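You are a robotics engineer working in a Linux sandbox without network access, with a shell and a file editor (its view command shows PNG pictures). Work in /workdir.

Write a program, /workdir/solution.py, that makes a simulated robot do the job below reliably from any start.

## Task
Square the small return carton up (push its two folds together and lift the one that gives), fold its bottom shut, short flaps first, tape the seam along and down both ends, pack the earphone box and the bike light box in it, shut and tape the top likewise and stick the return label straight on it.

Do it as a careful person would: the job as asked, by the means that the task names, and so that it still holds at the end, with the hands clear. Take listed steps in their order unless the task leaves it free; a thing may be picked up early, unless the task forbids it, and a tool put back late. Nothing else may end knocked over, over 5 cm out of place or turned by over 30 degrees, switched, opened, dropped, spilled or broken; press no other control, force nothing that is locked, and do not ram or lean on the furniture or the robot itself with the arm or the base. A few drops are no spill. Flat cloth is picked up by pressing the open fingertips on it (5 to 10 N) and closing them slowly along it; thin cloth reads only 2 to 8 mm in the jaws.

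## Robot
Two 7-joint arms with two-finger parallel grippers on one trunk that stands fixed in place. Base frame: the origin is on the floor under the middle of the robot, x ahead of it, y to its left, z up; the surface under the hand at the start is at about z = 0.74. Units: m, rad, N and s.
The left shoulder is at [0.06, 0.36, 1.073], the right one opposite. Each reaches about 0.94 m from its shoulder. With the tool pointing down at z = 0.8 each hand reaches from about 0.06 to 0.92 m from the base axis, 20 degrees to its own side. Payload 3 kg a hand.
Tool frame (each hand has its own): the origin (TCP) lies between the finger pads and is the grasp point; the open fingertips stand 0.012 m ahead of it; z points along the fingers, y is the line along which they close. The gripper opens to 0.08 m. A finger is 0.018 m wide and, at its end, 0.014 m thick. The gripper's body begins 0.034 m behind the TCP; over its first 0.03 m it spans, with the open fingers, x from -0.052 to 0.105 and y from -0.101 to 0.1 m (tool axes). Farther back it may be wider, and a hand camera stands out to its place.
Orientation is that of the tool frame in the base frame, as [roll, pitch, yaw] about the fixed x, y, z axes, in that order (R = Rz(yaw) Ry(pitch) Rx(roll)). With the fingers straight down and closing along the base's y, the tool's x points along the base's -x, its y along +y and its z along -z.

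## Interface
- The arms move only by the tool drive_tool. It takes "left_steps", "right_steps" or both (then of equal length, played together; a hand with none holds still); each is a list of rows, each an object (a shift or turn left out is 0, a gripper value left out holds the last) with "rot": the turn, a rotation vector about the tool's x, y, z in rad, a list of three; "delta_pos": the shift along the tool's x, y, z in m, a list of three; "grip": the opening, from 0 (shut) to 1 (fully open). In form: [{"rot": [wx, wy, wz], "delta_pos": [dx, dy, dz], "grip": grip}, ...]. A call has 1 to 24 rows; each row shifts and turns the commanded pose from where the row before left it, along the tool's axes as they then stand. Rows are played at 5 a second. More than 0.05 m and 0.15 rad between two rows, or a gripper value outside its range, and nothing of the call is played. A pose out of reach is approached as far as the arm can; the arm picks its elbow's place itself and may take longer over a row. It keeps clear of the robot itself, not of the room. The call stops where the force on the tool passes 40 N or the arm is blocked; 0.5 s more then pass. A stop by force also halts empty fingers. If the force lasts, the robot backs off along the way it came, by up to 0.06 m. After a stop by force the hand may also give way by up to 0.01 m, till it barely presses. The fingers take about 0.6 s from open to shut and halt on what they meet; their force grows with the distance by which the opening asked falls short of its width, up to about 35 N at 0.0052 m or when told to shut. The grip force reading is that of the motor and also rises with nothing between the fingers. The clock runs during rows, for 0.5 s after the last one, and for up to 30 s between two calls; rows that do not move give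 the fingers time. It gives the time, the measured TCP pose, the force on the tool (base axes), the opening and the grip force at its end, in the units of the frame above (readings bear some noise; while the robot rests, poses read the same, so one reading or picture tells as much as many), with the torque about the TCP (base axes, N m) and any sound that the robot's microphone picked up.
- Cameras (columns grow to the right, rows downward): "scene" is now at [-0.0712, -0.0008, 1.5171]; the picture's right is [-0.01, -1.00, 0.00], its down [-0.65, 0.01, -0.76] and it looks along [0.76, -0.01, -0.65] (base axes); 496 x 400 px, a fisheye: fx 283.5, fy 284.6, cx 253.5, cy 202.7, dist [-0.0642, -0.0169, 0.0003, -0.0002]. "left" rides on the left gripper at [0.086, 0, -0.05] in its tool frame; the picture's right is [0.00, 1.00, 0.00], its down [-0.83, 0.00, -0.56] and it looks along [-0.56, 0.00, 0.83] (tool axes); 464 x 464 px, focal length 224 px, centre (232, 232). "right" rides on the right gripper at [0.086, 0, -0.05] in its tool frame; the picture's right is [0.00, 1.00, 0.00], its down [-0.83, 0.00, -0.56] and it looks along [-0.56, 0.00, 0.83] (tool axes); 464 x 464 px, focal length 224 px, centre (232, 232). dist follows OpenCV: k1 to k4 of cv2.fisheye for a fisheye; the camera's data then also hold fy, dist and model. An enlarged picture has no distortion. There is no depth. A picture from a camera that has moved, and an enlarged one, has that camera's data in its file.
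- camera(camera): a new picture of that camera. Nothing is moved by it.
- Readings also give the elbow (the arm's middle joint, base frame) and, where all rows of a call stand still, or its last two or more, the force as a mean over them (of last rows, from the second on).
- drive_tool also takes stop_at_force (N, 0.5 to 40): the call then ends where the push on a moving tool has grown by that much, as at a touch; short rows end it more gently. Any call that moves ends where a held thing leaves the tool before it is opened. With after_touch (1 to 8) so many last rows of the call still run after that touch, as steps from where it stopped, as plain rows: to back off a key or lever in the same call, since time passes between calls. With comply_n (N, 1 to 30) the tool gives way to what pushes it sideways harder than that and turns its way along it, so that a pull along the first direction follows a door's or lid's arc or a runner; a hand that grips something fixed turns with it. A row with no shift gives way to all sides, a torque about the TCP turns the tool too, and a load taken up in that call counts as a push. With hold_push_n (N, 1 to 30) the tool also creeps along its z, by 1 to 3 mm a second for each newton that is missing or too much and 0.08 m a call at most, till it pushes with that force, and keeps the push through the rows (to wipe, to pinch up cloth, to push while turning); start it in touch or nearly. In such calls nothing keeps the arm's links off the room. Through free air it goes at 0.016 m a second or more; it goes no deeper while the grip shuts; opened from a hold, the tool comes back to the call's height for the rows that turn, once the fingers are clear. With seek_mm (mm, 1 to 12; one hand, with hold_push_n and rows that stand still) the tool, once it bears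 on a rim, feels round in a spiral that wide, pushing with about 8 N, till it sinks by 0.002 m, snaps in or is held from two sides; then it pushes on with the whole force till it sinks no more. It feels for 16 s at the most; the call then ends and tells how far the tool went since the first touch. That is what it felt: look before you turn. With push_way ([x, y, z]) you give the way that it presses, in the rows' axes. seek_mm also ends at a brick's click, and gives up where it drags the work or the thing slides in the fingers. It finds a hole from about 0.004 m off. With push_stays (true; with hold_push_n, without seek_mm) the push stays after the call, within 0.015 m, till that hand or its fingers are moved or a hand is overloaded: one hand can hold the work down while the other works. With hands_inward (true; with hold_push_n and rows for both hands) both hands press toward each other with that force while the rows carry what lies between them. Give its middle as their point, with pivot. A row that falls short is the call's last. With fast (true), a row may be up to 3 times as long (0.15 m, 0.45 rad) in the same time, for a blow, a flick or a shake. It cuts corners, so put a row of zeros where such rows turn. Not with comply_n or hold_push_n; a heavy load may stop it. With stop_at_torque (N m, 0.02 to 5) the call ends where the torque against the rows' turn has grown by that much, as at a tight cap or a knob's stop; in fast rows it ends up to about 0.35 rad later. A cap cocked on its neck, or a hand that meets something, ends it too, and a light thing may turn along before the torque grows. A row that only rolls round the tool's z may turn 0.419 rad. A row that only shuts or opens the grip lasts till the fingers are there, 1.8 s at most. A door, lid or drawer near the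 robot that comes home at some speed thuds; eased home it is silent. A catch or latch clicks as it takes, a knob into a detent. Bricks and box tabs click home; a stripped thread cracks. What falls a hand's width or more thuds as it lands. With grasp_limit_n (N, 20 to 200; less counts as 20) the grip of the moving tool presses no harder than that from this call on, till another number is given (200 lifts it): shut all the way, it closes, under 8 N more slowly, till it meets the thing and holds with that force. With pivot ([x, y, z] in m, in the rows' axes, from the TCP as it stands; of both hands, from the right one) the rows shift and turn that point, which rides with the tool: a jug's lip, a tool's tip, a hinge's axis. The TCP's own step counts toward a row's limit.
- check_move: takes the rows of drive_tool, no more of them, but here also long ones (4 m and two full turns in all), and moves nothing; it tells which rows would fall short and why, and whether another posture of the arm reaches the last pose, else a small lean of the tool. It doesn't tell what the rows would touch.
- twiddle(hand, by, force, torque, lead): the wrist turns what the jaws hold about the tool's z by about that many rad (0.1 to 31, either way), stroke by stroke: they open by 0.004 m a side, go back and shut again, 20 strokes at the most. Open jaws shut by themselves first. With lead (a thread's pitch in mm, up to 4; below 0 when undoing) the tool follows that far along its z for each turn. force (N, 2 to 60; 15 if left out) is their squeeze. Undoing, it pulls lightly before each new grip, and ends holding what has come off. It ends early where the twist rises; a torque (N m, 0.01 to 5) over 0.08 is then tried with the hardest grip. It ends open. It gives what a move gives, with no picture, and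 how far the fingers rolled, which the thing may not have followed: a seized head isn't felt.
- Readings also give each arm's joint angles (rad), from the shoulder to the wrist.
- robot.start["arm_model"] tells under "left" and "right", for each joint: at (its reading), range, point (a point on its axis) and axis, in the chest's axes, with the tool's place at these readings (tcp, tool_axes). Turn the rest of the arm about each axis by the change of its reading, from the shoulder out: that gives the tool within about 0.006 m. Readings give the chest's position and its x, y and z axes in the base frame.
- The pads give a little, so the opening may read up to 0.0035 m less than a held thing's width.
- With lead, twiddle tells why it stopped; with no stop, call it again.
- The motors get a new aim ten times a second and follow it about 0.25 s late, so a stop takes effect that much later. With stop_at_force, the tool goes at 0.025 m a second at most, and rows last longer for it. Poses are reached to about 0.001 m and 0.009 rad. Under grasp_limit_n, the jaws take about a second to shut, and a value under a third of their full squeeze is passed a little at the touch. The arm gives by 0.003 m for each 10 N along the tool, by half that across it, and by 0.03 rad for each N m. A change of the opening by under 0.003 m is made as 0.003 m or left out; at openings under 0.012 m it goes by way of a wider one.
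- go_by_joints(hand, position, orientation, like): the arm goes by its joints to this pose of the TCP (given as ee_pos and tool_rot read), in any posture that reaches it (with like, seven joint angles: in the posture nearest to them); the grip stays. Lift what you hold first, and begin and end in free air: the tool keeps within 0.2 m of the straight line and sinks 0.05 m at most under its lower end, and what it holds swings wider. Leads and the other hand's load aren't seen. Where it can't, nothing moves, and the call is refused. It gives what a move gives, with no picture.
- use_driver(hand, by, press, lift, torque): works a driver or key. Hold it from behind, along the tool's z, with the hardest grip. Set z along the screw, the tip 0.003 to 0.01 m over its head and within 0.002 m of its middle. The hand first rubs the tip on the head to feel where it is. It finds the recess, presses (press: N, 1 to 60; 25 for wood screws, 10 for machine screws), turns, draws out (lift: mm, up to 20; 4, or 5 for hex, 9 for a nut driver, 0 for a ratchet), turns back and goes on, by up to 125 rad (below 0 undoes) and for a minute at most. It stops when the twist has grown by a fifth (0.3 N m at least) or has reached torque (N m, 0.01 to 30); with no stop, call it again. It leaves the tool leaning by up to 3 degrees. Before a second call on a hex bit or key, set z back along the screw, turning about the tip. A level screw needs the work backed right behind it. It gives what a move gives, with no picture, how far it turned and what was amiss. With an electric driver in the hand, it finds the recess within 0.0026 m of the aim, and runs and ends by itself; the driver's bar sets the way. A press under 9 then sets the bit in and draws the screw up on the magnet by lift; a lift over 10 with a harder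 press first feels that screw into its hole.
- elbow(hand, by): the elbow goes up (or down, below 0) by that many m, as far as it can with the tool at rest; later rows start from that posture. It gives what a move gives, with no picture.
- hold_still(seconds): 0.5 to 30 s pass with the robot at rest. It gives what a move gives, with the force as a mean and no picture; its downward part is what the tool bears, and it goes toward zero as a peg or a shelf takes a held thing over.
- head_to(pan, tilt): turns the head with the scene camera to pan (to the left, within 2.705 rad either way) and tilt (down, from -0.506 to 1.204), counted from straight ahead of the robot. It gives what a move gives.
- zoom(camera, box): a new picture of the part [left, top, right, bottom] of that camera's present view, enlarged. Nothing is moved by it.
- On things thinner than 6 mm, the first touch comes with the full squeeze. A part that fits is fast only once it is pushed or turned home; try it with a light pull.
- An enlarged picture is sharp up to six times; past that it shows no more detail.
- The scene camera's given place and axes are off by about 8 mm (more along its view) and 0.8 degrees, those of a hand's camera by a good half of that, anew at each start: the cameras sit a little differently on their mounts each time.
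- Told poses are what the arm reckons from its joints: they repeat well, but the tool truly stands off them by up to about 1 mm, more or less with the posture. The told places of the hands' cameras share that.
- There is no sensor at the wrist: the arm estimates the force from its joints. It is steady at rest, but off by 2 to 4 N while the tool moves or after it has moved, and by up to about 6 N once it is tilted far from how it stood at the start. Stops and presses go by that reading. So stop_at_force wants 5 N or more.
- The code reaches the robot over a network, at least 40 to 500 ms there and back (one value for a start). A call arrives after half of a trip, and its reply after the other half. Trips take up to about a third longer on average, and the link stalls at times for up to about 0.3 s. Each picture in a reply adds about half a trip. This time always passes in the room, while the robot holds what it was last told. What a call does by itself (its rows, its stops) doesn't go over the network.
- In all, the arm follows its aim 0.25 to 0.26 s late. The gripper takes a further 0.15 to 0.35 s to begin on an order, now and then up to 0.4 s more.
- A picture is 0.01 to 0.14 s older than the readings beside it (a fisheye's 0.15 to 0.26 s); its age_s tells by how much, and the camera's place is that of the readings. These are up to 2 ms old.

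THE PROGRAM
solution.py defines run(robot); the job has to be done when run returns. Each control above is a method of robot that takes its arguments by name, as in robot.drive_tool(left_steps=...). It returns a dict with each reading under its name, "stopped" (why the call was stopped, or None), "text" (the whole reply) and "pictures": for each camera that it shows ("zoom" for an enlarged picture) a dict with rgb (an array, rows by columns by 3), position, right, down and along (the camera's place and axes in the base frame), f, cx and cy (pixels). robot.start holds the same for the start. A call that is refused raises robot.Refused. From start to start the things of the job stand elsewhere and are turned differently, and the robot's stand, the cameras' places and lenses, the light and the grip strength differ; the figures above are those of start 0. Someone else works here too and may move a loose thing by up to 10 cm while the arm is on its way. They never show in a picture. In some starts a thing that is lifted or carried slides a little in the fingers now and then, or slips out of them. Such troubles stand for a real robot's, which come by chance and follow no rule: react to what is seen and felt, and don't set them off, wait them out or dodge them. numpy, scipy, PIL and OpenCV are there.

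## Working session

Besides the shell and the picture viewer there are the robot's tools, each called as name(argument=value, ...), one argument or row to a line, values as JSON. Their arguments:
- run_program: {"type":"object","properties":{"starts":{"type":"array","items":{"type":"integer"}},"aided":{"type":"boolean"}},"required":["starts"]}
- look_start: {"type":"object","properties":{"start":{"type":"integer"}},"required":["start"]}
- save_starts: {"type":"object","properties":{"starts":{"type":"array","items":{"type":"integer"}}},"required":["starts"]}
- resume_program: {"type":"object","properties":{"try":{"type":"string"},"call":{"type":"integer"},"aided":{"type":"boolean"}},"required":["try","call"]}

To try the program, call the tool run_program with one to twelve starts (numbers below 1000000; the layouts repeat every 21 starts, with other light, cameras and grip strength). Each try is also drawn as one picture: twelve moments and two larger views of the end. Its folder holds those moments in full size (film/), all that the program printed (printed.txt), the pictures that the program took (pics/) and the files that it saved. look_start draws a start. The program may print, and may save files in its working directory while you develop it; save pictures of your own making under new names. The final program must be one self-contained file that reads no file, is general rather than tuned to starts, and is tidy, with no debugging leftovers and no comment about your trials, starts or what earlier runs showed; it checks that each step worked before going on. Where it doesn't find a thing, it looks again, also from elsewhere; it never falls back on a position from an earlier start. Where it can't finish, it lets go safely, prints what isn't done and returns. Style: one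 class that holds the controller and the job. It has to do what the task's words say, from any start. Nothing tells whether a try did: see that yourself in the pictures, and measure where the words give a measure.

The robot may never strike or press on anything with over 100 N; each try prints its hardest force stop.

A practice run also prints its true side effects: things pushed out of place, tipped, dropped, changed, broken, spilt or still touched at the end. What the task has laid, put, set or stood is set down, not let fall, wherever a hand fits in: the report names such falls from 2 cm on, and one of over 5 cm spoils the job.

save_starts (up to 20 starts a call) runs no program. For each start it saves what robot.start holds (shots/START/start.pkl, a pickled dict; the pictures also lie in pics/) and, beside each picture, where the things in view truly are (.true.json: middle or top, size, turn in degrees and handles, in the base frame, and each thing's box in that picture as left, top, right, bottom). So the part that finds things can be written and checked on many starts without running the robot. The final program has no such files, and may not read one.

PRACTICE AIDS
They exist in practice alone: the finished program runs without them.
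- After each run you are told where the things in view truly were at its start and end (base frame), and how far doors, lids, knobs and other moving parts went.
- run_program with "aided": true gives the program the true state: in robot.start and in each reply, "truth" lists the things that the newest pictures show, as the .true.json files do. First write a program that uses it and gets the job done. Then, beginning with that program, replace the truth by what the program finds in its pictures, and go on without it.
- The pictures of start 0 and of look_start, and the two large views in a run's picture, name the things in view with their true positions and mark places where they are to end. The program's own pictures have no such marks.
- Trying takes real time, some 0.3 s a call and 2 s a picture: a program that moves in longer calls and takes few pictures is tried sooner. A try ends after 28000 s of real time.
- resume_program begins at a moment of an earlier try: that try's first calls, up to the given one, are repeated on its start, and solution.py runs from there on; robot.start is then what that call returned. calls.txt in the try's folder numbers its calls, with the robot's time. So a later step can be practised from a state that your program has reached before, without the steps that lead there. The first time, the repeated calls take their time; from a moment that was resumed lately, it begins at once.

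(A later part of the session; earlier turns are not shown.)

View /workdir/tmp/a.png

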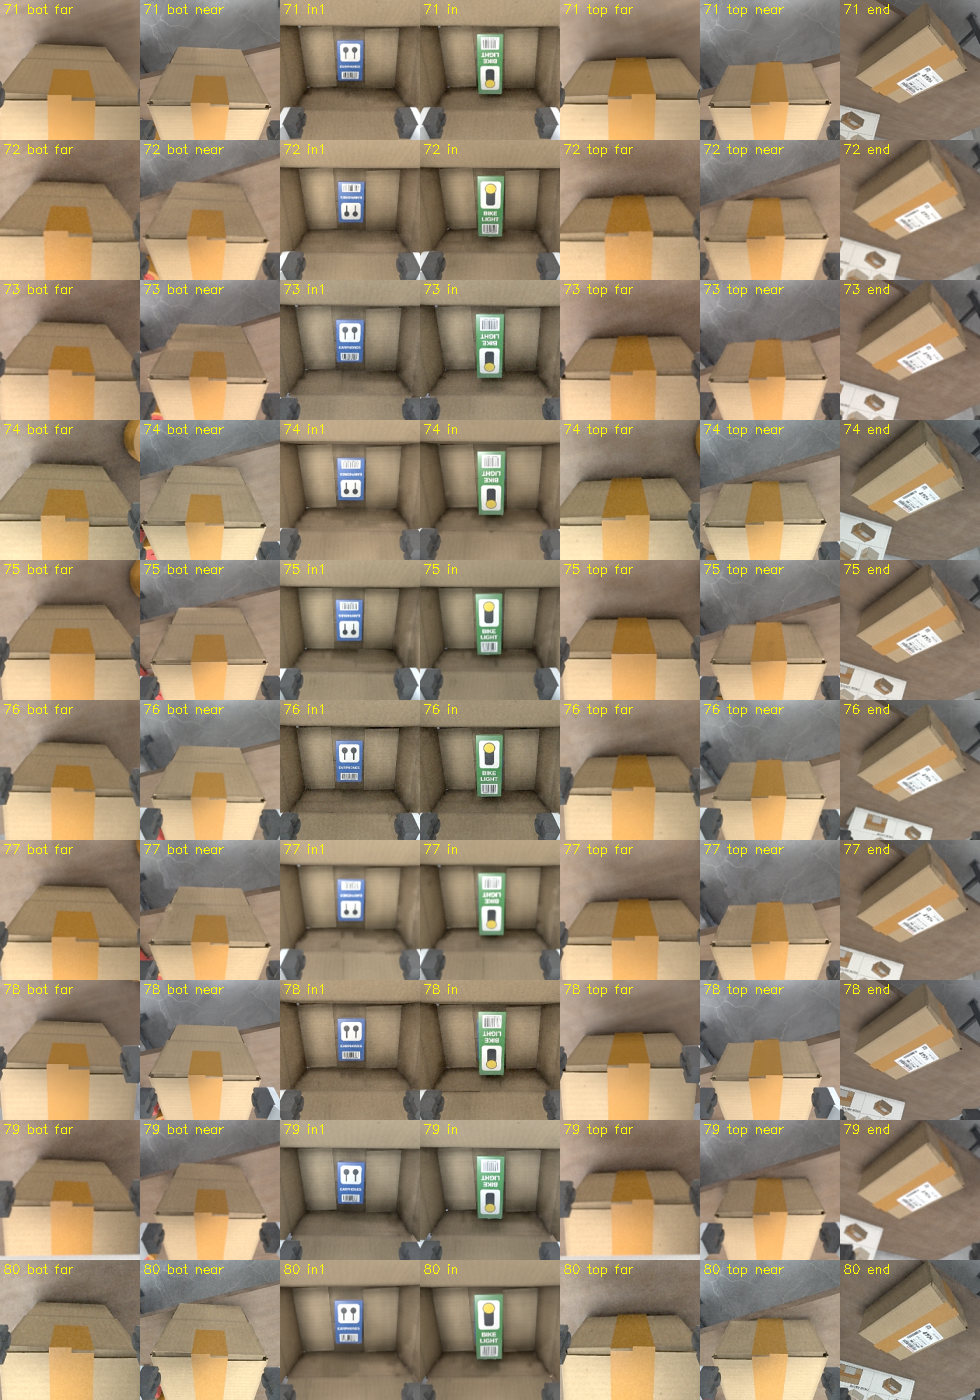

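View /workdir/tmp/c.png

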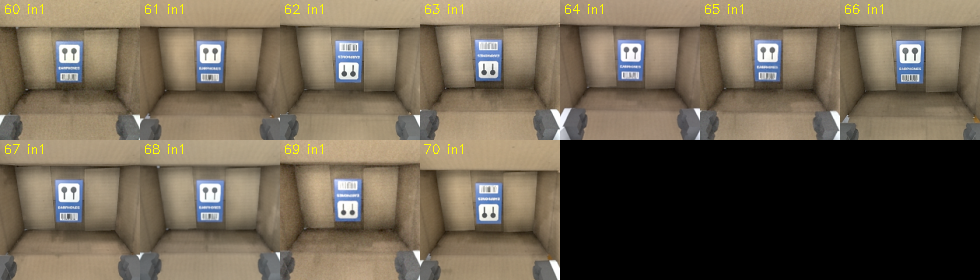

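```bash
cd /workdir && cmp solution.py tmp/final_093.py; grep -n "report\|open(\|pickle\|truth\|start [0-9]\|trial" solution.py; grep -n "print(" solution.py; sed -n 122,366p solution.py
```

```text
543:                print('While letting go:', mishap)
551:            print('Mishap:', mishap)
1309:        print('The tape gun is not back in its place.')
1701:                print('Stopped:', mishap)
1702:                print('Not done:', ', '.join(name for name, _ in steps[done:]))
1704:        print('The carton is packed, taped and labelled.')

def block(xs, ys, zs):
    return np.array([(x, y, z) for x in xs for y in ys for z in zs], float)


def prism(plan, *levels):
    return np.array([(x, y, z) for x, y in plan for z in levels])


def circle(x, y, radius):
    return [(x + radius * cos(angle), y + radius * sin(angle)) for angle in range(0, 360, 20)]


def span(half, middle=0.0):
    return middle - half, middle + half


def placed(solids, x, y, yaw, z=0.0):
    axes = rz(yaw)
    return [solid @ axes.T + vec(x, y, z) for solid in solids]


def sleeve(shear, lower, upper):
    """The carton's walls and flaps about its middle. Flap angles run: left, right, near, far."""
    solids = []
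    sides = ((90, HALF_L, HALF_W, 0.0), (-90, HALF_L, HALF_W, 0.0), (180, HALF_W, HALF_L, 0.004), (0, HALF_W, HALF_L, 0.004))
    for (turn, half, out, drop), low, high in zip(sides, lower, upper):
        panels = [block((0, CARD), span(half + CARD / 2), span(WALL / 2 - drop / 2))]
        for side, angle in ((-1, low), (1, high)):
            flap = block((0, CARD), span(half - 0.002), (0, FLAP)) @ ry(-angle).T + up(WALL / 2 - drop)
            panels.append(flap * vec(1, 1, side))
        solids += placed([panel + vec(out, 0, 0) for panel in panels], 0, 0, turn)
    return [solid @ np.array([[1, 0, 0], [sin(shear), cos(shear), 0], [0, 0, 1]]) for solid in solids]


def carton_shape(stance, flaps):
    """The carton in a stance and with its upper flaps at given angles, by its place and its shear."""
    def shape(x, y, yaw, shear=0.0):
        if stance == 'flat':
            return placed([block(span(FLAP + WALL / 2), span(HALF_L + HALF_W - CARD), (0, 0.012)),
                           block(span(WALL / 2), span(HALF_L + HALF_W), (0, 0.012))], x, y, yaw, TABLE)
        if stance == 'lying':
            solids = [solid[:, [2, 0, 1]] for solid in sleeve(shear, OPEN, OPEN)]
            return placed(solids, x, y, yaw, TABLE + CARD + HALF_W * cos(shear))
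        return placed(sleeve(shear, OPEN if stance == 'bottom up' else SHUT, flaps), x, y, yaw, RIMS[stance] - WALL / 2)
    return shape


def slab_shape(half_length, half_width, *levels):
    return lambda x, y, yaw: placed([block(span(half_length), span(half_width), levels)], x, y, yaw)


def handle_solid():
    return block((-0.1005, 0.029), span(0.0104), span(0.0155, 0.001))


def gun_shape(x, y, yaw):
    """The red parts of the gun as it lies flat."""
    return placed([handle_solid() + GUN_GRIP, prism(circle(0.0367, 0.009, 0.0366), TABLE + 0.058)], x, y, yaw)


def gun_parts(rest, x=0.0, y=0.0, yaw=0.0):
    """The gun's handle, roll, run of tape and side plate, rolled and pitched as it has come to rest."""
    roll, pitch = GUN_RESTS[rest]
    parts = [handle_solid() + GUN_GRIP - up(TABLE), prism(circle(0.038, 0.01, 0.053), 0.005, 0.054),
             prism([(0.08, 0.03), (0.133, -0.06), (0.152, -0.048)], 0.005, 0.053),
             prism([(-0.04, -0.037), (-0.04, 0.024), (0.07, 0.024), (0.16, -0.058)], 0.0)]
    parts = [part @ (ry(pitch) @ rx(roll)).T for part in parts]
    return placed(parts, x, y, yaw, TABLE - np.vstack(parts)[:, 2].min())


def model(kind):
    """The shape of a loose thing, the level of its plan, the period of its turn and the hand that looks for it."""
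    if kind in BOXES:
        width, length, height = BOXES[kind]
        return slab_shape(length / 2, width / 2, TABLE, TABLE + height), TABLE + height / 2, 180, 'left'
    if kind == 'label':
        return slab_shape(*LABEL_HALF, FEEDER + 0.0015), FEEDER, 180, 'right'
    return gun_shape, TABLE + 0.05, 360, 'right'


# -------------------------------------------------------------------- pictures

def project(picture, points):
    local = (points - picture.position) @ picture.axes
    return picture.centre + picture.f * local[..., :2] / np.maximum(local[..., 2:], 1e-3)


def sample(image, pixels):
    flat = pixels.reshape(-1, pixels.shape[-2], 2).astype(np.float32)
    return cv2.remap(image, flat, None, cv2.INTER_LINEAR, borderValue=[np.nan] * 3).reshape(pixels.shape[:-1] + image.shape[2:])


def colours(picture, points):
    return sample(cv2.blur(picture.rgb, (3, 3)), project(picture, points))


def cover(picture, solids):
    mask = np.zeros(picture.rgb.shape[:2], np.float32)
    for solid in solids:
        hull = cv2.convexHull(np.clip(project(picture, solid), -3000, 3000).astype(np.float32))
        cv2.fillConvexPoly(mask, np.round(hull * 16).astype(np.int32), 1.0, shift=4)
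    return mask


def grid(z, step):
    xs, ys = np.meshgrid(np.arange(0.45, 1.06, step), np.arange(-0.66, 0.68, step), indexing='ij')
    return np.dstack([xs, ys, np.full_like(xs, z)])


def tint(rgb, kind):
    r, g, b = np.moveaxis(np.log(rgb + 2.0), -1, 0)
    return {'carton': 2 * g - r - b, 'tape': g - b, 'earphone box': b - np.maximum(r, g),
            'bike light box': g - np.maximum(r, b), 'tape gun': r - g - np.maximum(g - b, 0),
            'whole gun': 2 * r - g - b, 'label': np.minimum(g, b)}[kind] / CONTRAST[kind]


def likeness(picture, kind):
    """A function that tells how much a colour is that of a kind of thing: 0 for the table's, 1 for the thing's."""
    table = sample(cv2.blur(picture.rgb, (5, 5)), project(picture, grid(TABLE, 0.01)[12:50, 20:122]))
    table = table[np.isfinite(table[..., 0])]
    level = np.percentile(tint(table, kind), 35 if kind == 'carton' else 50) if table.size else 0
    return lambda rgb: np.clip(np.nan_to_num(tint(rgb, kind) - level), -0.3, 1.3)


def share_like(picture, kind, points, least=0.5):
    """The share of some points that show a kind of thing's colour."""
    return np.mean(likeness(picture, kind)(colours(picture, points[None])) > least)


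def outline(picture, solids, piece):
    """Pieces of the solids' common outline, as weights on their corners, with outward normals and chords."""
    corners = np.vstack(solids)
    pixels = project(picture, corners)
    weights, chords, first = [], [], 0
    for solid in solids:
        hull = first + cv2.convexHull(pixels[first:first + len(solid)].astype(np.float32), returnPoints=False)[:, 0]
        first += len(solid)
        for i, j in zip(hull, np.roll(hull, -1)):
            count = int(np.linalg.norm(corners[j] - corners[i]) / piece + 0.6)
            for share in (np.arange(count) + 0.5) / max(count, 1):
                weights.append(np.bincount([i, j], [1 - share, share], len(corners)))
                chords.append((pixels[j] - pixels[i]) / count)
    weights, chords = np.array(weights), np.array(chords)
    normals = chords[:, ::-1] * vec(1, -1) / (np.linalg.norm(chords, axis=1, keepdims=True) + 1e-9)
    beyond = project(picture, weights @ corners) + 2 * normals
    free = sample(cover(picture, solids), beyond[None])[0] < 0.1
    return weights[free], normals[free], chords[free]


def edges(picture, like, pixels, normals, chords, step):
    """Where a thing's colour ends near pieces of its outline, in pixels outward, and how clearly."""
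    along = chords[:, None, None] * np.linspace(-0.45, 0.45, 9)[:, None]
    across = normals[:, None, None] * (step[:, None] * np.arange(-20, 21))[..., None, None]
    profile = sample(picture.rgb, pixels[:, None, None] + along + across).mean(2)
    profile[~np.isfinite(profile).all((1, 2))] = 0
    alike = like(profile)
    best = 6 + np.cumsum(alike - alike.mean(1, keepdims=True), 1)[:, 6:34].argmax(1)
    near = np.take_along_axis(profile, (best[:, None] + np.arange(-5, 7))[..., None], 1)
    inner, outer = near[:, :3].mean(1), near[:, -3:].mean(1)
    way = inner - outer - 0.7 * (inner - outer).mean(1, keepdims=True)
    inside = np.einsum('nkc,nc->nk', near - outer[:, None], way) / (((inner - outer) * way).sum(1, keepdims=True) + 1e-6)
    return (best - 25.5 + np.clip(inside, 0, 1).sum(1)) * step, like(inner) - like(outer)


def fit(views, guess, spread, reaches, piece):
    """Adjusts values till the shape of each view (picture, likeness, shape) lies on the edges in its picture.
    Also gives the share of the outlines that does."""
    values, spread, quality = vec(*guess), vec(*spread), 0.0
    for reach in reaches:
        found = []
        for picture, like, shape in views:
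            solids = shape(*values)
            weights, normals, chords = outline(picture, solids, piece)
            if len(weights) == 0:
                return values, 0.0
            points = weights @ np.vstack(solids)
            pixels = project(picture, points)
            scale = picture.f / np.maximum((points - picture.position) @ picture.axes[:, 2], 1e-3)
            miss, clarity = edges(picture, like, pixels, normals, chords, np.maximum(0.6, reach / 14 * scale))
            moves = [project(picture, weights @ np.vstack(shape(*(values + 1e-3 * step)))) - pixels for step in np.diag(spread)]
            found.append(np.column_stack([miss / scale, clarity, (np.array(moves) * normals).sum(2).T / scale[:, None] / 1e-3]))
        miss, clarity, slope = np.hsplit(np.vstack(found), [1, 2])
        change = np.zeros((len(values), 1))
        for width in (1.0, 0.5, 0.3, 0.2, 0.15):
            weight = np.clip(2.5 * clarity - 0.3, 0, 1) / ((width * reach) ** 2 + (miss - slope @ change) ** 2)
            change = np.linalg.solve(slope.T @ (weight * slope) + np.eye(len(values)),
                                     slope.T @ (weight * miss) - ((values - guess) / spread)[:, None])
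        values += change[:, 0] * spread
        quality = np.mean((clarity > 0.3) & (abs(miss - slope @ change) < 0.8 * reach))
    return values, quality


def spots(pictures, kind, shape, z, period, leftmost=1.0):
    """For each turn of a shape: how well its plan matches the pictures on a level, and its best place."""
    step = 0.004
    points = grid(z, step)
    plan = np.min([np.clip(likeness(picture, kind)(colours(picture, points)), 0, 1) for picture in pictures], 0)
    gaps = np.ones((5, 5) if kind in ('carton', 'tape gun') else (11, 11))
    plan = cv2.morphologyEx(plan, cv2.MORPH_CLOSE, gaps) * (points[..., 1] < leftmost)
    found = []
    for yaw in np.arange(-period / 2, period / 2, 5):
        mask = np.zeros((131, 131), np.uint8)
        solids = shape(0, 0, yaw)
        for solid in [np.vstack(solids)] if kind == 'carton' else solids:
            cv2.fillConvexPoly(mask, cv2.convexHull(np.round(solid[:, 1::-1] / step + 65).astype(np.int32)), 1)
        ring = cv2.dilate(mask, np.ones((9, 9))) - mask
        score = cv2.filter2D(plan, -1, mask / mask.sum() - ring / ring.sum(), borderType=cv2.BORDER_CONSTANT)
        where = np.unravel_index(score.argmax(), score.shape)
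        found.append((score[where], (*points[where][:2], yaw)))
    return found


def match_fallen_gun(picture):
    """The score, place and rest with which the whole gun fits the red and orange patches of a picture best."""
    like, rgb, points = likeness(picture, 'whole gun'), cv2.blur(picture.rgb, (3, 3)), grid(TABLE + 0.04, 0.005)
    pixels = project(picture, points)
    count, patches = cv2.connectedComponents((like(rgb) > 0.4).astype(np.uint8))
    red = (likeness(picture, 'tape gun')(rgb) > 0.5) & (patches > 0) & (cover(picture, [points[::10, ::10].reshape(-1, 3)]) > 0)
    red = np.bincount(patches[red], minlength=count)
    seen = (red > 0.1 * red.max())[patches]

    def middle(mask):
        weights = np.nan_to_num(sample(mask.astype(np.float32), pixels))
        return np.tensordot(weights, points[..., :2], 2) / (weights.sum() + 1e-6)

    def expected(rest, place):
        *parts, plate = gun_parts(rest, *place)
        plate_in_front = np.cross(plate[1] - plate[0], plate[2] - plate[0]) @ (picture.position - plate[0]) > 0
        return cover(picture, parts) > cover(picture, [plate]) * plate_in_front

    def overlap(rest, place):
        mask = expected(rest, place)
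        return np.count_nonzero(patches[mask]) / (np.sum(mask | seen) + 1)

    def match(rest, guess):
        place, quality = fit([(picture, like, lambda *place: gun_parts(rest, *place)[:3])], guess, (0.03, 0.03, 20),
                             (0.03, 0.02, 0.012, 0.008, 0.005, 0.004), 0.008)
        return overlap(rest, place) + quality / 2, tuple(place), rest

    spot = middle(seen)
    guesses = [(rest, (*(2 * spot - middle(expected(rest, (*spot, yaw)))), yaw)) for rest in GUN_RESTS for yaw in range(0, 360, 12)]
    return max(match(*guess) for guess in sorted(guesses, key=lambda guess: overlap(*guess))[-10:])
```

run_program(
  starts=[1000,2003,3011,4020,50021,60034,70045,81234,123457,345678,567891,901234],
)

```text
start 1000: the program ran to its end; ended at 1064 s after 511 calls; force stops 0; side effects: none; picture: runs/095_start1000/film.png
truly, at the start (base frame, m): small return carton middle [0.686, 0.172, 0.742], turned -95.0 degrees; earphone box middle [0.706, 0.36, 0.757], turned -84.0 degrees; small return carton inside top [0.644, 0.176, 0.818], turned -95.0 degrees; bike light box middle [0.847, 0.348, 0.76], turned 47.0 degrees; return label middle [0.693, -0.391, 0.815], turned -73.0 degrees; small return carton right wall middle [0.67, -0.013, 0.744], turned to 2.0 degrees (shut 90.0, open 0.0); label feeder middle [0.725, -0.381, 0.777], turned -73.0 degrees; small return carton left bottom flap middle [0.607, 0.214, 0.748], turned to 0.0 degrees (shut 90.0, open 0.0); small return carton back wall middle [0.673, 0.023, 0.751], turned to 178.0 degrees (shut 90.0, open 0.0); small return carton right bottom flap middle [0.588, -0.005, 0.744], turned to -0.0 degrees (shut 90.0, open 0.0); small return carton back top flap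 middle [0.759, 0.015, 0.751], turned to 0.0 degrees (shut 90.0, open 0.0); small return carton back bottom flap middle [0.587, 0.03, 0.751], turned to 0.0 degrees (shut 90.0, open 0.0); red tape gun middle [0.878, -0.22, 0.769], turned 1.0 degrees; small return carton front bottom flap middle [0.6, 0.179, 0.742], turned to 0.0 degrees (shut 90.0, open 0.0); small return carton left wall middle [0.689, 0.207, 0.748], turned to 2.0 degrees (shut 90.0, open 0.0); small return carton left top flap middle [0.771, 0.2, 0.748], turned to 0.0 degrees (shut 90.0, open 0.0)
truly, at the end (base frame, m): small return carton middle [0.672, 0.068, 0.79], turned -19.0 degrees; return label middle [0.661, 0.029, 0.84], turned -108.0 degrees; small return carton back top flap middle [0.639, -0.043, 0.838], turned to 90.1 degrees (shut 90.0, open 0.0); small return carton left top flap middle [0.58, 0.02, 0.834], turned to 89.9 degrees (shut 90.0, open 0.0); small return carton front top flap middle [0.659, 0.032, 0.838], turned to 90.2 degrees (shut 90.0, open 0.0); small return carton back wall middle [0.627, -0.079, 0.79], turned to 92.3 degrees (shut 90.0, open 0.0)
truly, parts that move: small return carton right wall turns from 90 (shut) to 0 (open) degrees: 2 at the start, 2 to 92.6 on the way, 87.7 at the end; small return carton left bottom flap turns from 90 (shut) to 0 (open) degrees: 0 at the start, -0.3 to 122.4 on the way, 89.7 at the end; small return carton back wall turns from 90 (shut) to 0 (open) degrees: 178 at the start, 45 to 178 on the way, 92.3 at the end; small return carton right bottom flap turns from 90 (shut) to 0 (open) degrees: -0 at the start, -0.2 to 117.6 on the way, 89.7 at the end; small return carton back top flap turns from 90 (shut) to 0 (open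) degrees: 0 at the start, -51.6 to 90.3 on the way, 90.1 at the end; small return carton back bottom flap turns from 90 (shut) to 0 (open) degrees: 0 at the start, -6.3 to 90.3 on the way, 90 at the end; small return carton front bottom flap turns from 90 (shut) to 0 (open) degrees: 0 at the start, -4.4 to 90.3 on the way, 90 at the end; small return carton left wall turns from 90 (shut) to 0 (open) degrees: 2 at the start, 2 to 135 on the way, 87.7 at the end
Mishap: stopped in row 7 (right hand): the held thing left the tool; the commanded pose is now the measured one
Mishap: stopped in row 7 (left hand): the force on the tool changed by as much as was asked; the commanded pose now lies on the row's line, as far along as the tool got
The carton is packed, taped and labelled.

start 2003: the program ran to its end; ended at 1010 s after 457 calls; force stops 0; side effects: none; picture: runs/095_start2003/film.png
truly, at the start (base frame, m): earphone box middle [0.896, 0.134, 0.757], turned -43.0 degrees; small return carton inside top [0.625, 0.067, 0.818], turned -80.0 degrees; bike light box middle [0.772, 0.453, 0.76], turned -126.0 degrees; return label middle [0.779, -0.524, 0.815], turned -82.0 degrees; small return carton left bottom flap middle [0.58, 0.094, 0.748], turned to 0.0 degrees (shut 90.0, open 0.0); small return carton front bottom flap middle [0.582, 0.059, 0.742], turned to 0.0 degrees (shut 90.0, open 0.0); small return carton left wall middle [0.661, 0.108, 0.748], turned to 2.0 degrees (shut 90.0, open 0.0); small return carton back bottom flap middle [0.607, -0.089, 0.751], turned to 0.0 degrees (shut 90.0, open 0.0); small return carton back wall middle [0.692, -0.074, 0.751], turned to 178.0 degrees (shut 90.0, open 0.0); small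 return carton left top flap middle [0.742, 0.122, 0.748], turned to 0.0 degrees (shut 90.0, open 0.0); small return carton front top flap middle [0.752, 0.088, 0.742], turned to 0.0 degrees (shut 90.0, open 0.0); red tape gun middle [0.759, -0.287, 0.769], turned 6.0 degrees; small return carton back top flap middle [0.777, -0.06, 0.751], turned to 0.0 degrees (shut 90.0, open 0.0)
truly, at the end (base frame, m): small return carton middle [0.666, 0.076, 0.79], turned -20.0 degrees; return label middle [0.654, 0.04, 0.84], turned -111.0 degrees; small return carton left top flap middle [0.573, 0.03, 0.834], turned to 89.7 degrees (shut 90.0, open 0.0); small return carton back top flap middle [0.631, -0.034, 0.838], turned to 90.0 degrees (shut 90.0, open 0.0); small return carton front top flap middle [0.653, 0.04, 0.838], turned to 90.1 degrees (shut 90.0, open 0.0)
truly, parts that move: small return carton left bottom flap turns from 90 (shut) to 0 (open) degrees: 0 at the start, 0 to 121.9 on the way, 89.7 at the end; small return carton front bottom flap turns from 90 (shut) to 0 (open) degrees: 0 at the start, -0.4 to 90.3 on the way, 90 at the end; small return carton left wall turns from 90 (shut) to 0 (open) degrees: 2 at the start, 2 to 135 on the way, 87.8 at the end; small return carton back bottom flap turns from 90 (shut) to 0 (open) degrees: 0 at the start, -2.2 to 90.3 on the way, 90 at the end; small return carton back wall turns from 90 (shut) to 0 (open) degrees: 178 at the start, 45 to 178 on the way, 92.2 at the end; small return carton left top flap turns from 90 (shut) to 0 (open) degrees: 0 at the start, 0 to 113.4 on the way, 89.7 at the end; small return carton front top flap turns from 90 (shut) to 0 (open) degrees: 0 at the start, -51.9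 to 90.2 on the way, 90.1 at the end; small return carton back top flap turns from 90 (shut) to 0 (open) degrees: 0 at the start, -51.1 to 90.2 on the way, 90 at the end
The carton is packed, taped and labelled.

start 3011: the program ran to its end; ended at 1029 s after 468 calls; force stops 0; side effects: none; picture: runs/095_start3011/film.png
truly, at the start (base frame, m): small return carton middle [0.667, 0.074, 0.742], turned -80.0 degrees; earphone box middle [0.896, 0.134, 0.757], turned -43.0 degrees; small return carton inside top [0.625, 0.067, 0.818], turned -80.0 degrees; bike light box middle [0.772, 0.453, 0.76], turned -126.0 degrees; return label middle [0.779, -0.524, 0.815], turned -82.0 degrees; red tape gun middle [0.759, -0.287, 0.769], turned 6.0 degrees; small return carton right bottom flap middle [0.616, -0.123, 0.744], turned to -0.0 degrees (shut 90.0, open 0.0); small return carton back bottom flap middle [0.607, -0.089, 0.751], turned to 0.0 degrees (shut 90.0, open 0.0); small return carton back wall middle [0.692, -0.074, 0.751], turned to 178.0 degrees (shut 90.0, open 0.0); small return carton back top flap middle [0.777, -0.06, 0.751], turned to 0.0 degrees (shut 90.0, open 0.0); label feeder middle [0.811, -0.52, 0.777], turned -82.0 degrees; small return carton left bottom flap middle [0.58, 0.094, 0.748], turned to 0.0 degrees (shut 90.0, open 0.0); small return carton left wall middle [0.661, 0.108, 0.748], turned to 2.0 degrees (shut 90.0, open 0.0); small return carton front bottom flap middle [0.582, 0.059, 0.742], turned to 0.0 degrees (shut 90.0, open 0.0); small return carton left top flap middle [0.742, 0.122, 0.748], turned to 0.0 degrees (shut 90.0, open 0.0)
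truly, at the end (base frame, m): small return carton middle [0.664, 0.074, 0.79], turned -21.0 degrees; return label middle [0.649, 0.036, 0.84], turned -110.0 degrees; small return carton left top flap middle [0.571, 0.028, 0.834], turned to 89.7 degrees (shut 90.0, open 0.0); small return carton back top flap middle [0.628, -0.036, 0.838], turned to 89.8 degrees (shut 90.0, open 0.0); small return carton front top flap middle [0.651, 0.038, 0.838], turned to 90.0 degrees (shut 90.0, open 0.0); small return carton back wall middle [0.615, -0.072, 0.79], turned to 92.3 degrees (shut 90.0, open 0.0)
truly, parts that move: small return carton right bottom flap turns from 90 (shut) to 0 (open) degrees: -0 at the start, -0.1 to 114 on the way, 89.7 at the end; small return carton back bottom flap turns from 90 (shut) to 0 (open) degrees: 0 at the start, -7.6 to 90.2 on the way, 89.9 at the end; small return carton back wall turns from 90 (shut) to 0 (open) degrees: 178 at the start, 45 to 178 on the way, 92.3 at the end; small return carton back top flap turns from 90 (shut) to 0 (open) degrees: 0 at the start, -52 to 90 on the way, 89.8 at the end; small return carton left bottom flap turns from 90 (shut) to 0 (open) degrees: 0 at the start, -0.2 to 120.7 on the way, 89.7 at the end; small return carton left wall turns from 90 (shut) to 0 (open) degrees: 2 at the start, 2 to 135 on the way, 87.7 at the end; small return carton front bottom flap turns from 90 (shut) to 0 (open) degrees: 0 at the start, -6 to 90.3 on the way, 89.9 at the end; small return carton left top flap turns from 90 (shut) to 0 (open) degrees: 0 at the start, -0.3 to 111.5 on the way, 89.7 at the end
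The carton is packed, taped and labelled.

start 4020: the program ran to its end; ended at 1105 s after 540 calls; force stops 1, the hardest at 40 N; side effects: none; picture: runs/095_start4020/film.png
truly, at the start (base frame, m): small return carton middle [0.695, 0.055, 0.742], turned -90.0 degrees; earphone box middle [0.585, 0.317, 0.757], turned 111.0 degrees; small return carton inside top [0.653, 0.055, 0.818], turned -90.0 degrees; bike light box middle [0.826, 0.333, 0.76], turned -40.0 degrees; return label middle [0.738, -0.475, 0.815], turned -90.0 degrees; small return carton left bottom flap middle [0.613, 0.09, 0.748], turned to 0.0 degrees (shut 90.0, open 0.0); small return carton back bottom flap middle [0.609, -0.095, 0.751], turned to 0.0 degrees (shut 90.0, open 0.0); small return carton front bottom flap middle [0.609, 0.055, 0.742], turned to 0.0 degrees (shut 90.0, open 0.0); small return carton left wall middle [0.695, 0.09, 0.748], turned to 2.0 degrees (shut 90.0, open 0.0); small return carton back wall middle [0.695, -0.095, 0.751], turned to 178.0 degrees (shut 90.0, open 0.0); small return carton left top flap middle [0.777, 0.09, 0.748], turned to 0.0 degrees (shut 90.0, open 0.0); red tape gun middle [0.719, -0.312, 0.769], turned 0.0 degrees; small return carton back top flap middle [0.781, -0.095, 0.751], turned to 0.0 degrees (shut 90.0, open 0.0); small return carton front top flap middle [0.781, 0.055, 0.742], turned to 0.0 degrees (shut 90.0, open 0.0)
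truly, at the end (base frame, m): small return carton middle [0.665, 0.075, 0.79], turned -18.0 degrees; return label middle [0.652, 0.038, 0.84], turned -108.0 degrees; small return carton left top flap middle [0.574, 0.025, 0.834], turned to 89.7 degrees (shut 90.0, open 0.0); small return carton back top flap middle [0.634, -0.037, 0.838], turned to 89.9 degrees (shut 90.0, open 0.0); small return carton front top flap middle [0.653, 0.039, 0.838], turned to 89.9 degrees (shut 90.0, open 0.0)
truly, parts that move: small return carton left bottom flap turns from 90 (shut) to 0 (open) degrees: 0 at the start, 0 to 121.5 on the way, 89.7 at the end; small return carton back bottom flap turns from 90 (shut) to 0 (open) degrees: 0 at the start, -5.9 to 90.3 on the way, 89.9 at the end; small return carton front bottom flap turns from 90 (shut) to 0 (open) degrees: 0 at the start, -4.6 to 90.2 on the way, 89.9 at the end; small return carton left wall turns from 90 (shut) to 0 (open) degrees: 2 at the start, 2 to 135 on the way, 87.8 at the end; small return carton back wall turns from 90 (shut) to 0 (open) degrees: 178 at the start, 45 to 178 on the way, 92.2 at the end; small return carton left top flap turns from 90 (shut) to 0 (open) degrees: 0 at the start, 0 to 111.7 on the way, 89.7 at the end; small return carton back top flap turns from 90 (shut) to 0 (open) degrees: 0 at the start, -52.5 to 90.2 on the way, 89.9 at the end; small return carton front top flap turns from 90 (shut) to 0 (open) degrees: 0 at the start, -52.3 to 90 on the way, 89.9 at the end
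Mishap: stopped in row 10 (right hand): the held thing left the tool; the commanded pose is now the measured one
Mishap: stopped in row 8 (right hand): the force on the tool passed its limit at 40 N (the readings are from after the stop); the commanded pose is now the measured one
The carton is packed, taped and labelled.

start 50021: the program ran to its end; ended at 1004 s after 459 calls; force stops 0; side effects: none; picture: runs/095_start50021/film.png
truly, at the start (base frame, m): earphone box middle [0.575, 0.429, 0.757], turned 140.0 degrees; small return carton inside top [0.653, 0.105, 0.818], turned -90.0 degrees; bike light box middle [0.883, 0.034, 0.76], turned 131.0 degrees; return label middle [0.738, -0.425, 0.815], turned -90.0 degrees; small return carton back bottom flap middle [0.609, -0.045, 0.751], turned to 0.0 degrees (shut 90.0, open 0.0); red tape gun middle [0.719, -0.262, 0.769], turned 0.0 degrees; small return carton back wall middle [0.695, -0.045, 0.751], turned to 178.0 degrees (shut 90.0, open 0.0); small return carton left bottom flap middle [0.613, 0.14, 0.748], turned to 0.0 degrees (shut 90.0, open 0.0); small return carton front bottom flap middle [0.609, 0.105, 0.742], turned to 0.0 degrees (shut 90.0, open 0.0); small return carton left wall middle [0.695, 0.14, 0.748], turned to 2.0 degrees (shut 90.0, open 0.0); small return carton back top flap middle [0.781, -0.045, 0.751], turned to 0.0 degrees (shut 90.0, open 0.0); small return carton left top flap middle [0.777, 0.14, 0.748], turned to 0.0 degrees (shut 90.0, open 0.0); small return carton front top flap middle [0.781, 0.105, 0.742], turned to 0.0 degrees (shut 90.0, open 0.0); label feeder middle [0.771, -0.425, 0.777], turned -90.0 degrees
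truly, at the end (base frame, m): small return carton middle [0.664, 0.075, 0.79], turned -19.0 degrees; return label middle [0.65, 0.038, 0.84], turned -108.0 degrees; small return carton left top flap middle [0.572, 0.026, 0.834], turned to 89.7 degrees (shut 90.0, open 0.0); small return carton back top flap middle [0.631, -0.036, 0.838], turned to 89.9 degrees (shut 90.0, open 0.0); small return carton front top flap middle [0.652, 0.039, 0.838], turned to 89.8 degrees (shut 90.0, open 0.0)
truly, parts that move: small return carton back bottom flap turns from 90 (shut) to 0 (open) degrees: 0 at the start, -2.2 to 90.3 on the way, 89.9 at the end; small return carton back wall turns from 90 (shut) to 0 (open) degrees: 178 at the start, 45 to 178 on the way, 91.5 at the end; small return carton left bottom flap turns from 90 (shut) to 0 (open) degrees: 0 at the start, 0 to 120.9 on the way, 89.7 at the end; small return carton front bottom flap turns from 90 (shut) to 0 (open) degrees: 0 at the start, 0 to 90.2 on the way, 89.9 at the end; small return carton left wall turns from 90 (shut) to 0 (open) degrees: 2 at the start, 2 to 135 on the way, 88.5 at the end; small return carton back top flap turns from 90 (shut) to 0 (open) degrees: 0 at the start, -51.3 to 90.1 on the way, 89.9 at the end; small return carton left top flap turns from 90 (shut) to 0 (open) degrees: 0 at the start, 0 to 110.4 on the way, 89.7 at the end; small return carton front top flap turns from 90 (shut) to 0 (open) degrees: 0 at the start, -51.9 to 89.9 on the way, 89.8 at the end
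The carton is packed, taped and labelled.

start 60034: the program ran to its end; ended at 1001 s after 475 calls; force stops 0; side effects: none; picture: runs/095_start60034/film.png
truly, at the start (base frame, m): small return carton middle [0.658, 0.023, 0.742], turned -71.0 degrees; earphone box middle [0.874, 0.115, 0.757], turned 29.0 degrees; small return carton inside top [0.618, 0.01, 0.818], turned -71.0 degrees; bike light box middle [0.725, 0.267, 0.76], turned 105.0 degrees; return label middle [0.627, -0.506, 0.815], turned -86.0 degrees; small return carton back bottom flap middle [0.624, -0.146, 0.751], turned to 0.0 degrees (shut 90.0, open 0.0); red tape gun middle [0.752, -0.32, 0.769], turned -4.0 degrees; small return carton back wall middle [0.706, -0.119, 0.751], turned to 178.0 degrees (shut 90.0, open 0.0); label feeder middle [0.66, -0.503, 0.777], turned -86.0 degrees; small return carton left top flap middle [0.724, 0.083, 0.748], turned to 0.0 degrees (shut 90.0, open 0.0); small return carton left wall middle [0.646, 0.057, 0.748], turned to 2.0 degrees (shut 90.0, open 0.0); small return carton back top flap middle [0.788, -0.091, 0.751], turned to 0.0 degrees (shut 90.0, open 0.0); small return carton left bottom flap middle [0.568, 0.03, 0.748], turned to 0.0 degrees (shut 90.0, open 0.0); small return carton front top flap middle [0.739, 0.051, 0.742], turned to 0.0 degrees (shut 90.0, open 0.0); small return carton front bottom flap middle [0.576, -0.005, 0.742], turned to 0.0 degrees (shut 90.0, open 0.0)
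truly, at the end (base frame, m): small return carton middle [0.669, 0.075, 0.79], turned -18.0 degrees; return label middle [0.66, 0.037, 0.84], turned -108.0 degrees; small return carton left top flap middle [0.578, 0.026, 0.834], turned to 89.8 degrees (shut 90.0, open 0.0); small return carton back top flap middle [0.638, -0.036, 0.838], turned to 90.1 degrees (shut 90.0, open 0.0); small return carton front top flap middle [0.657, 0.039, 0.838], turned to 90.1 degrees (shut 90.0, open 0.0)
truly, parts that move: small return carton back bottom flap turns from 90 (shut) to 0 (open) degrees: 0 at the start, -2.2 to 90.3 on the way, 90 at the end; small return carton back wall turns from 90 (shut) to 0 (open) degrees: 178 at the start, 45 to 178 on the way, 92.3 at the end; small return carton left top flap turns from 90 (shut) to 0 (open) degrees: 0 at the start, -0.4 to 114.3 on the way, 89.8 at the end; small return carton left wall turns from 90 (shut) to 0 (open) degrees: 2 at the start, 2 to 135 on the way, 87.7 at the end; small return carton back top flap turns from 90 (shut) to 0 (open) degrees: 0 at the start, -52.8 to 90.2 on the way, 90.1 at the end; small return carton left bottom flap turns from 90 (shut) to 0 (open) degrees: 0 at the start, -0.5 to 125.4 on the way, 89.7 at the end; small return carton front top flap turns from 90 (shut) to 0 (open) degrees: 0 at the start, -52 to 90.2 on the way, 90.1 at the end; small return carton front bottom flap turns from 90 (shut) to 0 (open) degrees: 0 at the start, 0 to 90.3 on the way, 90 at the end
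The carton is packed, taped and labelled.

start 70045: the program ran to its end; ended at 1061 s after 465 calls; force stops 0; side effects: none; picture: runs/095_start70045/film.png
truly, at the start (base frame, m): earphone box middle [0.776, 0.346, 0.757], turned -1.0 degrees; small return carton inside top [0.685, 0.118, 0.818], turned -106.0 degrees; bike light box middle [0.922, 0.302, 0.76], turned 164.0 degrees; return label middle [0.749, -0.492, 0.815], turned -74.0 degrees; small return carton left bottom flap middle [0.656, 0.163, 0.748], turned to 0.0 degrees (shut 90.0, open 0.0); small return carton right bottom flap middle [0.596, -0.049, 0.744], turned to -0.0 degrees (shut 90.0, open 0.0); small return carton right wall middle [0.675, -0.072, 0.744], turned to 2.0 degrees (shut 90.0, open 0.0); small return carton front bottom flap middle [0.643, 0.13, 0.742], turned to 0.0 degrees (shut 90.0, open 0.0); small return carton back bottom flap middle [0.602, -0.014, 0.751], turned to 0.0 degrees (shut 90.0, open 0.0); red tape gun middle [0.76, -0.252, 0.769], turned 4.0 degrees; small return carton back wall middle [0.685, -0.038, 0.751], turned to 178.0 degrees (shut 90.0, open 0.0); small return carton back top flap middle [0.768, -0.061, 0.751], turned to 0.0 degrees (shut 90.0, open 0.0); small return carton left wall middle [0.735, 0.14, 0.748], turned to 2.0 degrees (shut 90.0, open 0.0); label feeder middle [0.781, -0.482, 0.777], turned -74.0 degrees; small return carton left top flap middle [0.815, 0.118, 0.748], turned to 0.0 degrees (shut 90.0, open 0.0)
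truly, at the end (base frame, m): small return carton middle [0.665, 0.075, 0.79], turned -19.0 degrees; return label middle [0.652, 0.04, 0.84], turned -109.0 degrees; small return carton left top flap middle [0.572, 0.027, 0.834], turned to 89.7 degrees (shut 90.0, open 0.0); small return carton back top flap middle [0.631, -0.035, 0.838], turned to 89.7 degrees (shut 90.0, open 0.0); small return carton front top flap middle [0.652, 0.039, 0.838], turned to 90.0 degrees (shut 90.0, open 0.0); small return carton back wall middle [0.619, -0.071, 0.79], turned to 91.7 degrees (shut 90.0, open 0.0)
truly, parts that move: small return carton left bottom flap turns from 90 (shut) to 0 (open) degrees: 0 at the start, 0 to 120.6 on the way, 89.7 at the end; small return carton right bottom flap turns from 90 (shut) to 0 (open) degrees: -0 at the start, -0 to 115.1 on the way, 89.7 at the end; small return carton right wall turns from 90 (shut) to 0 (open) degrees: 2 at the start, 2 to 92.6 on the way, 88.3 at the end; small return carton front bottom flap turns from 90 (shut) to 0 (open) degrees: 0 at the start, 0 to 90.3 on the way, 89.9 at the end; small return carton back bottom flap turns from 90 (shut) to 0 (open) degrees: 0 at the start, -2.2 to 90.3 on the way, 89.9 at the end; small return carton back wall turns from 90 (shut) to 0 (open) degrees: 178 at the start, 45 to 178 on the way, 91.7 at the end; small return carton back top flap turns from 90 (shut) to 0 (open) degrees: 0 at the start, -51.2 to 89.9 on the way, 89.7 at the end; small return carton left wall turns from 90 (shut) to 0 (open) degrees: 2 at the start, 2 to 135 on the way, 88.3 at the end
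The carton is packed, taped and labelled.

start 81234: the program ran to its end; ended at 1084 s after 462 calls; force stops 0; side effects: none; picture: runs/095_start81234/film.png
truly, at the start (base frame, m): small return carton middle [0.665, 0.09, 0.742], turned -88.0 degrees; earphone box middle [0.635, 0.386, 0.757], turned -146.0 degrees; small return carton inside top [0.623, 0.089, 0.818], turned -88.0 degrees; bike light box middle [0.781, 0.327, 0.76], turned 105.0 degrees; return label middle [0.628, -0.476, 0.815], turned -55.0 degrees; small return carton left bottom flap middle [0.582, 0.123, 0.748], turned to 0.0 degrees (shut 90.0, open 0.0); small return carton back bottom flap middle [0.584, -0.062, 0.751], turned to 0.0 degrees (shut 90.0, open 0.0); red tape gun middle [0.715, -0.246, 0.769], turned 9.0 degrees; small return carton back wall middle [0.67, -0.06, 0.751], turned to 178.0 degrees (shut 90.0, open 0.0); small return carton front bottom flap middle [0.579, 0.087, 0.742], turned to 0.0 degrees (shut 90.0, open 0.0); small return carton left wall middle [0.664, 0.125, 0.748], turned to 2.0 degrees (shut 90.0, open 0.0); small return carton back top flap middle [0.756, -0.057, 0.751], turned to 0.0 degrees (shut 90.0, open 0.0); small return carton left top flap middle [0.747, 0.128, 0.748], turned to 0.0 degrees (shut 90.0, open 0.0); small return carton front top flap middle [0.752, 0.093, 0.742], turned to 0.0 degrees (shut 90.0, open 0.0); label feeder middle [0.655, -0.457, 0.777], turned -55.0 degrees
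truly, at the end (base frame, m): small return carton middle [0.662, 0.073, 0.79], turned -19.0 degrees; return label middle [0.648, 0.033, 0.84], turned -109.0 degrees; small return carton left top flap middle [0.571, 0.024, 0.834], turned to 89.8 degrees (shut 90.0, open 0.0); small return carton back top flap middle [0.63, -0.039, 0.838], turned to 90.1 degrees (shut 90.0, open 0.0); small return carton front top flap middle [0.65, 0.036, 0.838], turned to 90.1 degrees (shut 90.0, open 0.0); label feeder middle [0.655, -0.457, 0.777], turned -55.0 degrees; small return carton back wall middle [0.618, -0.075, 0.79], turned to 92.2 degrees (shut 90.0, open 0.0)
truly, parts that move: small return carton left bottom flap turns from 90 (shut) to 0 (open) degrees: 0 at the start, -0.2 to 121.7 on the way, 89.7 at the end; small return carton back bottom flap turns from 90 (shut) to 0 (open) degrees: 0 at the start, -7.1 to 90.3 on the way, 89.9 at the end; small return carton back wall turns from 90 (shut) to 0 (open) degrees: 178 at the start, 45 to 178 on the way, 92.2 at the end; small return carton front bottom flap turns from 90 (shut) to 0 (open) degrees: 0 at the start, -5.3 to 90.3 on the way, 89.9 at the end; small return carton left wall turns from 90 (shut) to 0 (open) degrees: 2 at the start, 2 to 135 on the way, 87.8 at the end; small return carton back top flap turns from 90 (shut) to 0 (open) degrees: 0 at the start, -52.7 to 90.3 on the way, 90.1 at the end; small return carton left top flap turns from 90 (shut) to 0 (open) degrees: 0 at the start, -0.1 to 111.5 on the way, 89.8 at the end; small return carton front top flap turns from 90 (shut) to 0 (open) degrees: 0 at the start, -52.2 to 90.2 on the way, 90.1 at the end
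The carton is packed, taped and labelled.

start 123457: the program ran to its end; ended at 1078 s after 474 calls; force stops 0; side effects: none; picture: runs/095_start123457/film.png
truly, at the start (base frame, m): small return carton middle [0.695, 0.105, 0.742], turned -90.0 degrees; earphone box middle [0.667, 0.403, 0.757], turned 8.0 degrees; small return carton inside top [0.653, 0.105, 0.818], turned -90.0 degrees; bike light box middle [0.888, 0.081, 0.76], turned 125.0 degrees; return label middle [0.738, -0.425, 0.815], turned -90.0 degrees; red tape gun middle [0.719, -0.262, 0.769], turned 0.0 degrees; small return carton right bottom flap middle [0.613, -0.08, 0.744], turned to -0.0 degrees (shut 90.0, open 0.0); small return carton left bottom flap middle [0.613, 0.14, 0.748], turned to 0.0 degrees (shut 90.0, open 0.0); small return carton left wall middle [0.695, 0.14, 0.748], turned to 2.0 degrees (shut 90.0, open 0.0); small return carton back bottom flap middle [0.609, -0.045, 0.751], turned to 0.0 degrees (shut 90.0, open 0.0); small return carton back wall middle [0.695, -0.045, 0.751], turned to 178.0 degrees (shut 90.0, open 0.0); small return carton front bottom flap middle [0.609, 0.105, 0.742], turned to 0.0 degrees (shut 90.0, open 0.0); small return carton left top flap middle [0.777, 0.14, 0.748], turned to 0.0 degrees (shut 90.0, open 0.0); label feeder middle [0.771, -0.425, 0.777], turned -90.0 degrees; small return carton back top flap middle [0.781, -0.045, 0.751], turned to 0.0 degrees (shut 90.0, open 0.0); small return carton front top flap middle [0.781, 0.105, 0.742], turned to 0.0 degrees (shut 90.0, open 0.0)
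truly, at the end (base frame, m): small return carton middle [0.663, 0.073, 0.79], turned -18.0 degrees; return label middle [0.652, 0.036, 0.84], turned -108.0 degrees; small return carton left top flap middle [0.572, 0.024, 0.834], turned to 89.7 degrees (shut 90.0, open 0.0); small return carton back top flap middle [0.632, -0.038, 0.838], turned to 90.0 degrees (shut 90.0, open 0.0); small return carton front top flap middle [0.651, 0.037, 0.838], turned to 89.9 degrees (shut 90.0, open 0.0); small return carton back wall middle [0.62, -0.074, 0.79], turned to 92.3 degrees (shut 90.0, open 0.0)
truly, parts that move: small return carton right bottom flap turns from 90 (shut) to 0 (open) degrees: -0 at the start, -0 to 115.1 on the way, 89.7 at the end; small return carton left bottom flap turns from 90 (shut) to 0 (open) degrees: 0 at the start, -0.1 to 120.7 on the way, 89.7 at the end; small return carton left wall turns from 90 (shut) to 0 (open) degrees: 2 at the start, 2 to 135 on the way, 87.7 at the end; small return carton back bottom flap turns from 90 (shut) to 0 (open) degrees: 0 at the start, -4.1 to 90.3 on the way, 90 at the end; small return carton back wall turns from 90 (shut) to 0 (open) degrees: 178 at the start, 45 to 178 on the way, 92.3 at the end; small return carton front bottom flap turns from 90 (shut) to 0 (open) degrees: 0 at the start, -2.9 to 90.3 on the way, 90 at the end; small return carton left top flap turns from 90 (shut) to 0 (open) degrees: 0 at the start, 0 to 113.9 on the way, 89.7 at the end; small return carton back top flap turns from 90 (shut) to 0 (open) degrees: 0 at the start, -51.9 to 90.3 on the way, 90 at the end
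The carton is packed, taped and labelled.

start 345678: the program ran to its end; ended at 962 s after 464 calls; force stops 0; side effects: none; picture: runs/095_start345678/film.png
truly, at the start (base frame, m): earphone box middle [0.728, 0.218, 0.757], turned -105.0 degrees; small return carton inside top [0.68, 0.041, 0.818], turned -103.0 degrees; bike light box middle [0.814, 0.446, 0.76], turned -121.0 degrees; return label middle [0.693, -0.46, 0.815], turned -100.0 degrees; small return carton right bottom flap middle [0.601, -0.131, 0.744], turned to -0.0 degrees (shut 90.0, open 0.0); small return carton back bottom flap middle [0.605, -0.096, 0.751], turned to 0.0 degrees (shut 90.0, open 0.0); small return carton back wall middle [0.689, -0.115, 0.751], turned to 178.0 degrees (shut 90.0, open 0.0); small return carton left bottom flap middle [0.649, 0.084, 0.748], turned to 0.0 degrees (shut 90.0, open 0.0); small return carton back top flap middle [0.773, -0.133, 0.751], turned to 0.0 degrees (shut 90.0, open 0.0); small return carton front bottom flap middle [0.637, 0.051, 0.742], turned to 0.0 degrees (shut 90.0, open 0.0); red tape gun middle [0.792, -0.294, 0.769], turned 5.0 degrees; small return carton left wall middle [0.729, 0.066, 0.748], turned to 2.0 degrees (shut 90.0, open 0.0); small return carton front top flap middle [0.806, 0.013, 0.742], turned to 0.0 degrees (shut 90.0, open 0.0); label feeder middle [0.726, -0.466, 0.777], turned -100.0 degrees; small return carton left top flap middle [0.81, 0.048, 0.748], turned to 0.0 degrees (shut 90.0, open 0.0)
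truly, at the end (base frame, m): small return carton middle [0.661, 0.078, 0.79], turned -20.0 degrees; return label middle [0.648, 0.041, 0.84], turned -109.0 degrees; small return carton left top flap middle [0.569, 0.031, 0.834], turned to 89.9 degrees (shut 90.0, open 0.0); small return carton back top flap middle [0.627, -0.032, 0.838], turned to 89.8 degrees (shut 90.0, open 0.0); small return carton front top flap middle [0.648, 0.042, 0.838], turned to 90.2 degrees (shut 90.0, open 0.0)
truly, parts that move: small return carton right bottom flap turns from 90 (shut) to 0 (open) degrees: -0 at the start, -0.1 to 115.7 on the way, 89.7 at the end; small return carton back bottom flap turns from 90 (shut) to 0 (open) degrees: 0 at the start, -2.2 to 90.3 on the way, 90 at the end; small return carton back wall turns from 90 (shut) to 0 (open) degrees: 178 at the start, 45 to 178 on the way, 92.2 at the end; small return carton left bottom flap turns from 90 (shut) to 0 (open) degrees: 0 at the start, -0.2 to 124.7 on the way, 89.7 at the end; small return carton back top flap turns from 90 (shut) to 0 (open) degrees: 0 at the start, -51.9 to 90 on the way, 89.8 at the end; small return carton front bottom flap turns from 90 (shut) to 0 (open) degrees: 0 at the start, -1 to 90.3 on the way, 90 at the end; small return carton left wall turns from 90 (shut) to 0 (open) degrees: 2 at the start, 2 to 135 on the way, 87.8 at the end; small return carton front top flap turns from 90 (shut) to 0 (open) degrees: 0 at the start, -52.4 to 90.3 on the way, 90.2 at the end
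The carton is packed, taped and labelled.

start 567891: the program ran to its end; ended at 1432 s after 675 calls; force stops 0; side effects: none; picture: runs/095_start567891/film.png
truly, at the start (base frame, m): small return carton middle [0.695, 0.055, 0.742], turned -90.0 degrees; earphone box middle [0.585, 0.317, 0.757], turned 111.0 degrees; small return carton inside top [0.653, 0.055, 0.818], turned -90.0 degrees; bike light box middle [0.826, 0.333, 0.76], turned -40.0 degrees; return label middle [0.738, -0.475, 0.815], turned -90.0 degrees; small return carton back bottom flap middle [0.609, -0.095, 0.751], turned to 0.0 degrees (shut 90.0, open 0.0); small return carton back wall middle [0.695, -0.095, 0.751], turned to 178.0 degrees (shut 90.0, open 0.0); small return carton back top flap middle [0.781, -0.095, 0.751], turned to 0.0 degrees (shut 90.0, open 0.0); red tape gun middle [0.719, -0.312, 0.769], turned 0.0 degrees; small return carton front bottom flap middle [0.609, 0.055, 0.742], turned to 0.0 degrees (shut 90.0, open 0.0); small return carton left bottom flap middle [0.613, 0.09, 0.748], turned to 0.0 degrees (shut 90.0, open 0.0); small return carton left wall middle [0.695, 0.09, 0.748], turned to 2.0 degrees (shut 90.0, open 0.0); small return carton front top flap middle [0.781, 0.055, 0.742], turned to 0.0 degrees (shut 90.0, open 0.0); small return carton left top flap middle [0.777, 0.09, 0.748], turned to 0.0 degrees (shut 90.0, open 0.0)
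truly, at the end (base frame, m): small return carton middle [0.665, 0.075, 0.79], turned -17.0 degrees; return label middle [0.655, 0.039, 0.84], turned -107.0 degrees; small return carton left top flap middle [0.575, 0.024, 0.834], turned to 89.7 degrees (shut 90.0, open 0.0); small return carton back top flap middle [0.636, -0.036, 0.838], turned to 89.9 degrees (shut 90.0, open 0.0); small return carton front top flap middle [0.654, 0.039, 0.838], turned to 90.0 degrees (shut 90.0, open 0.0)
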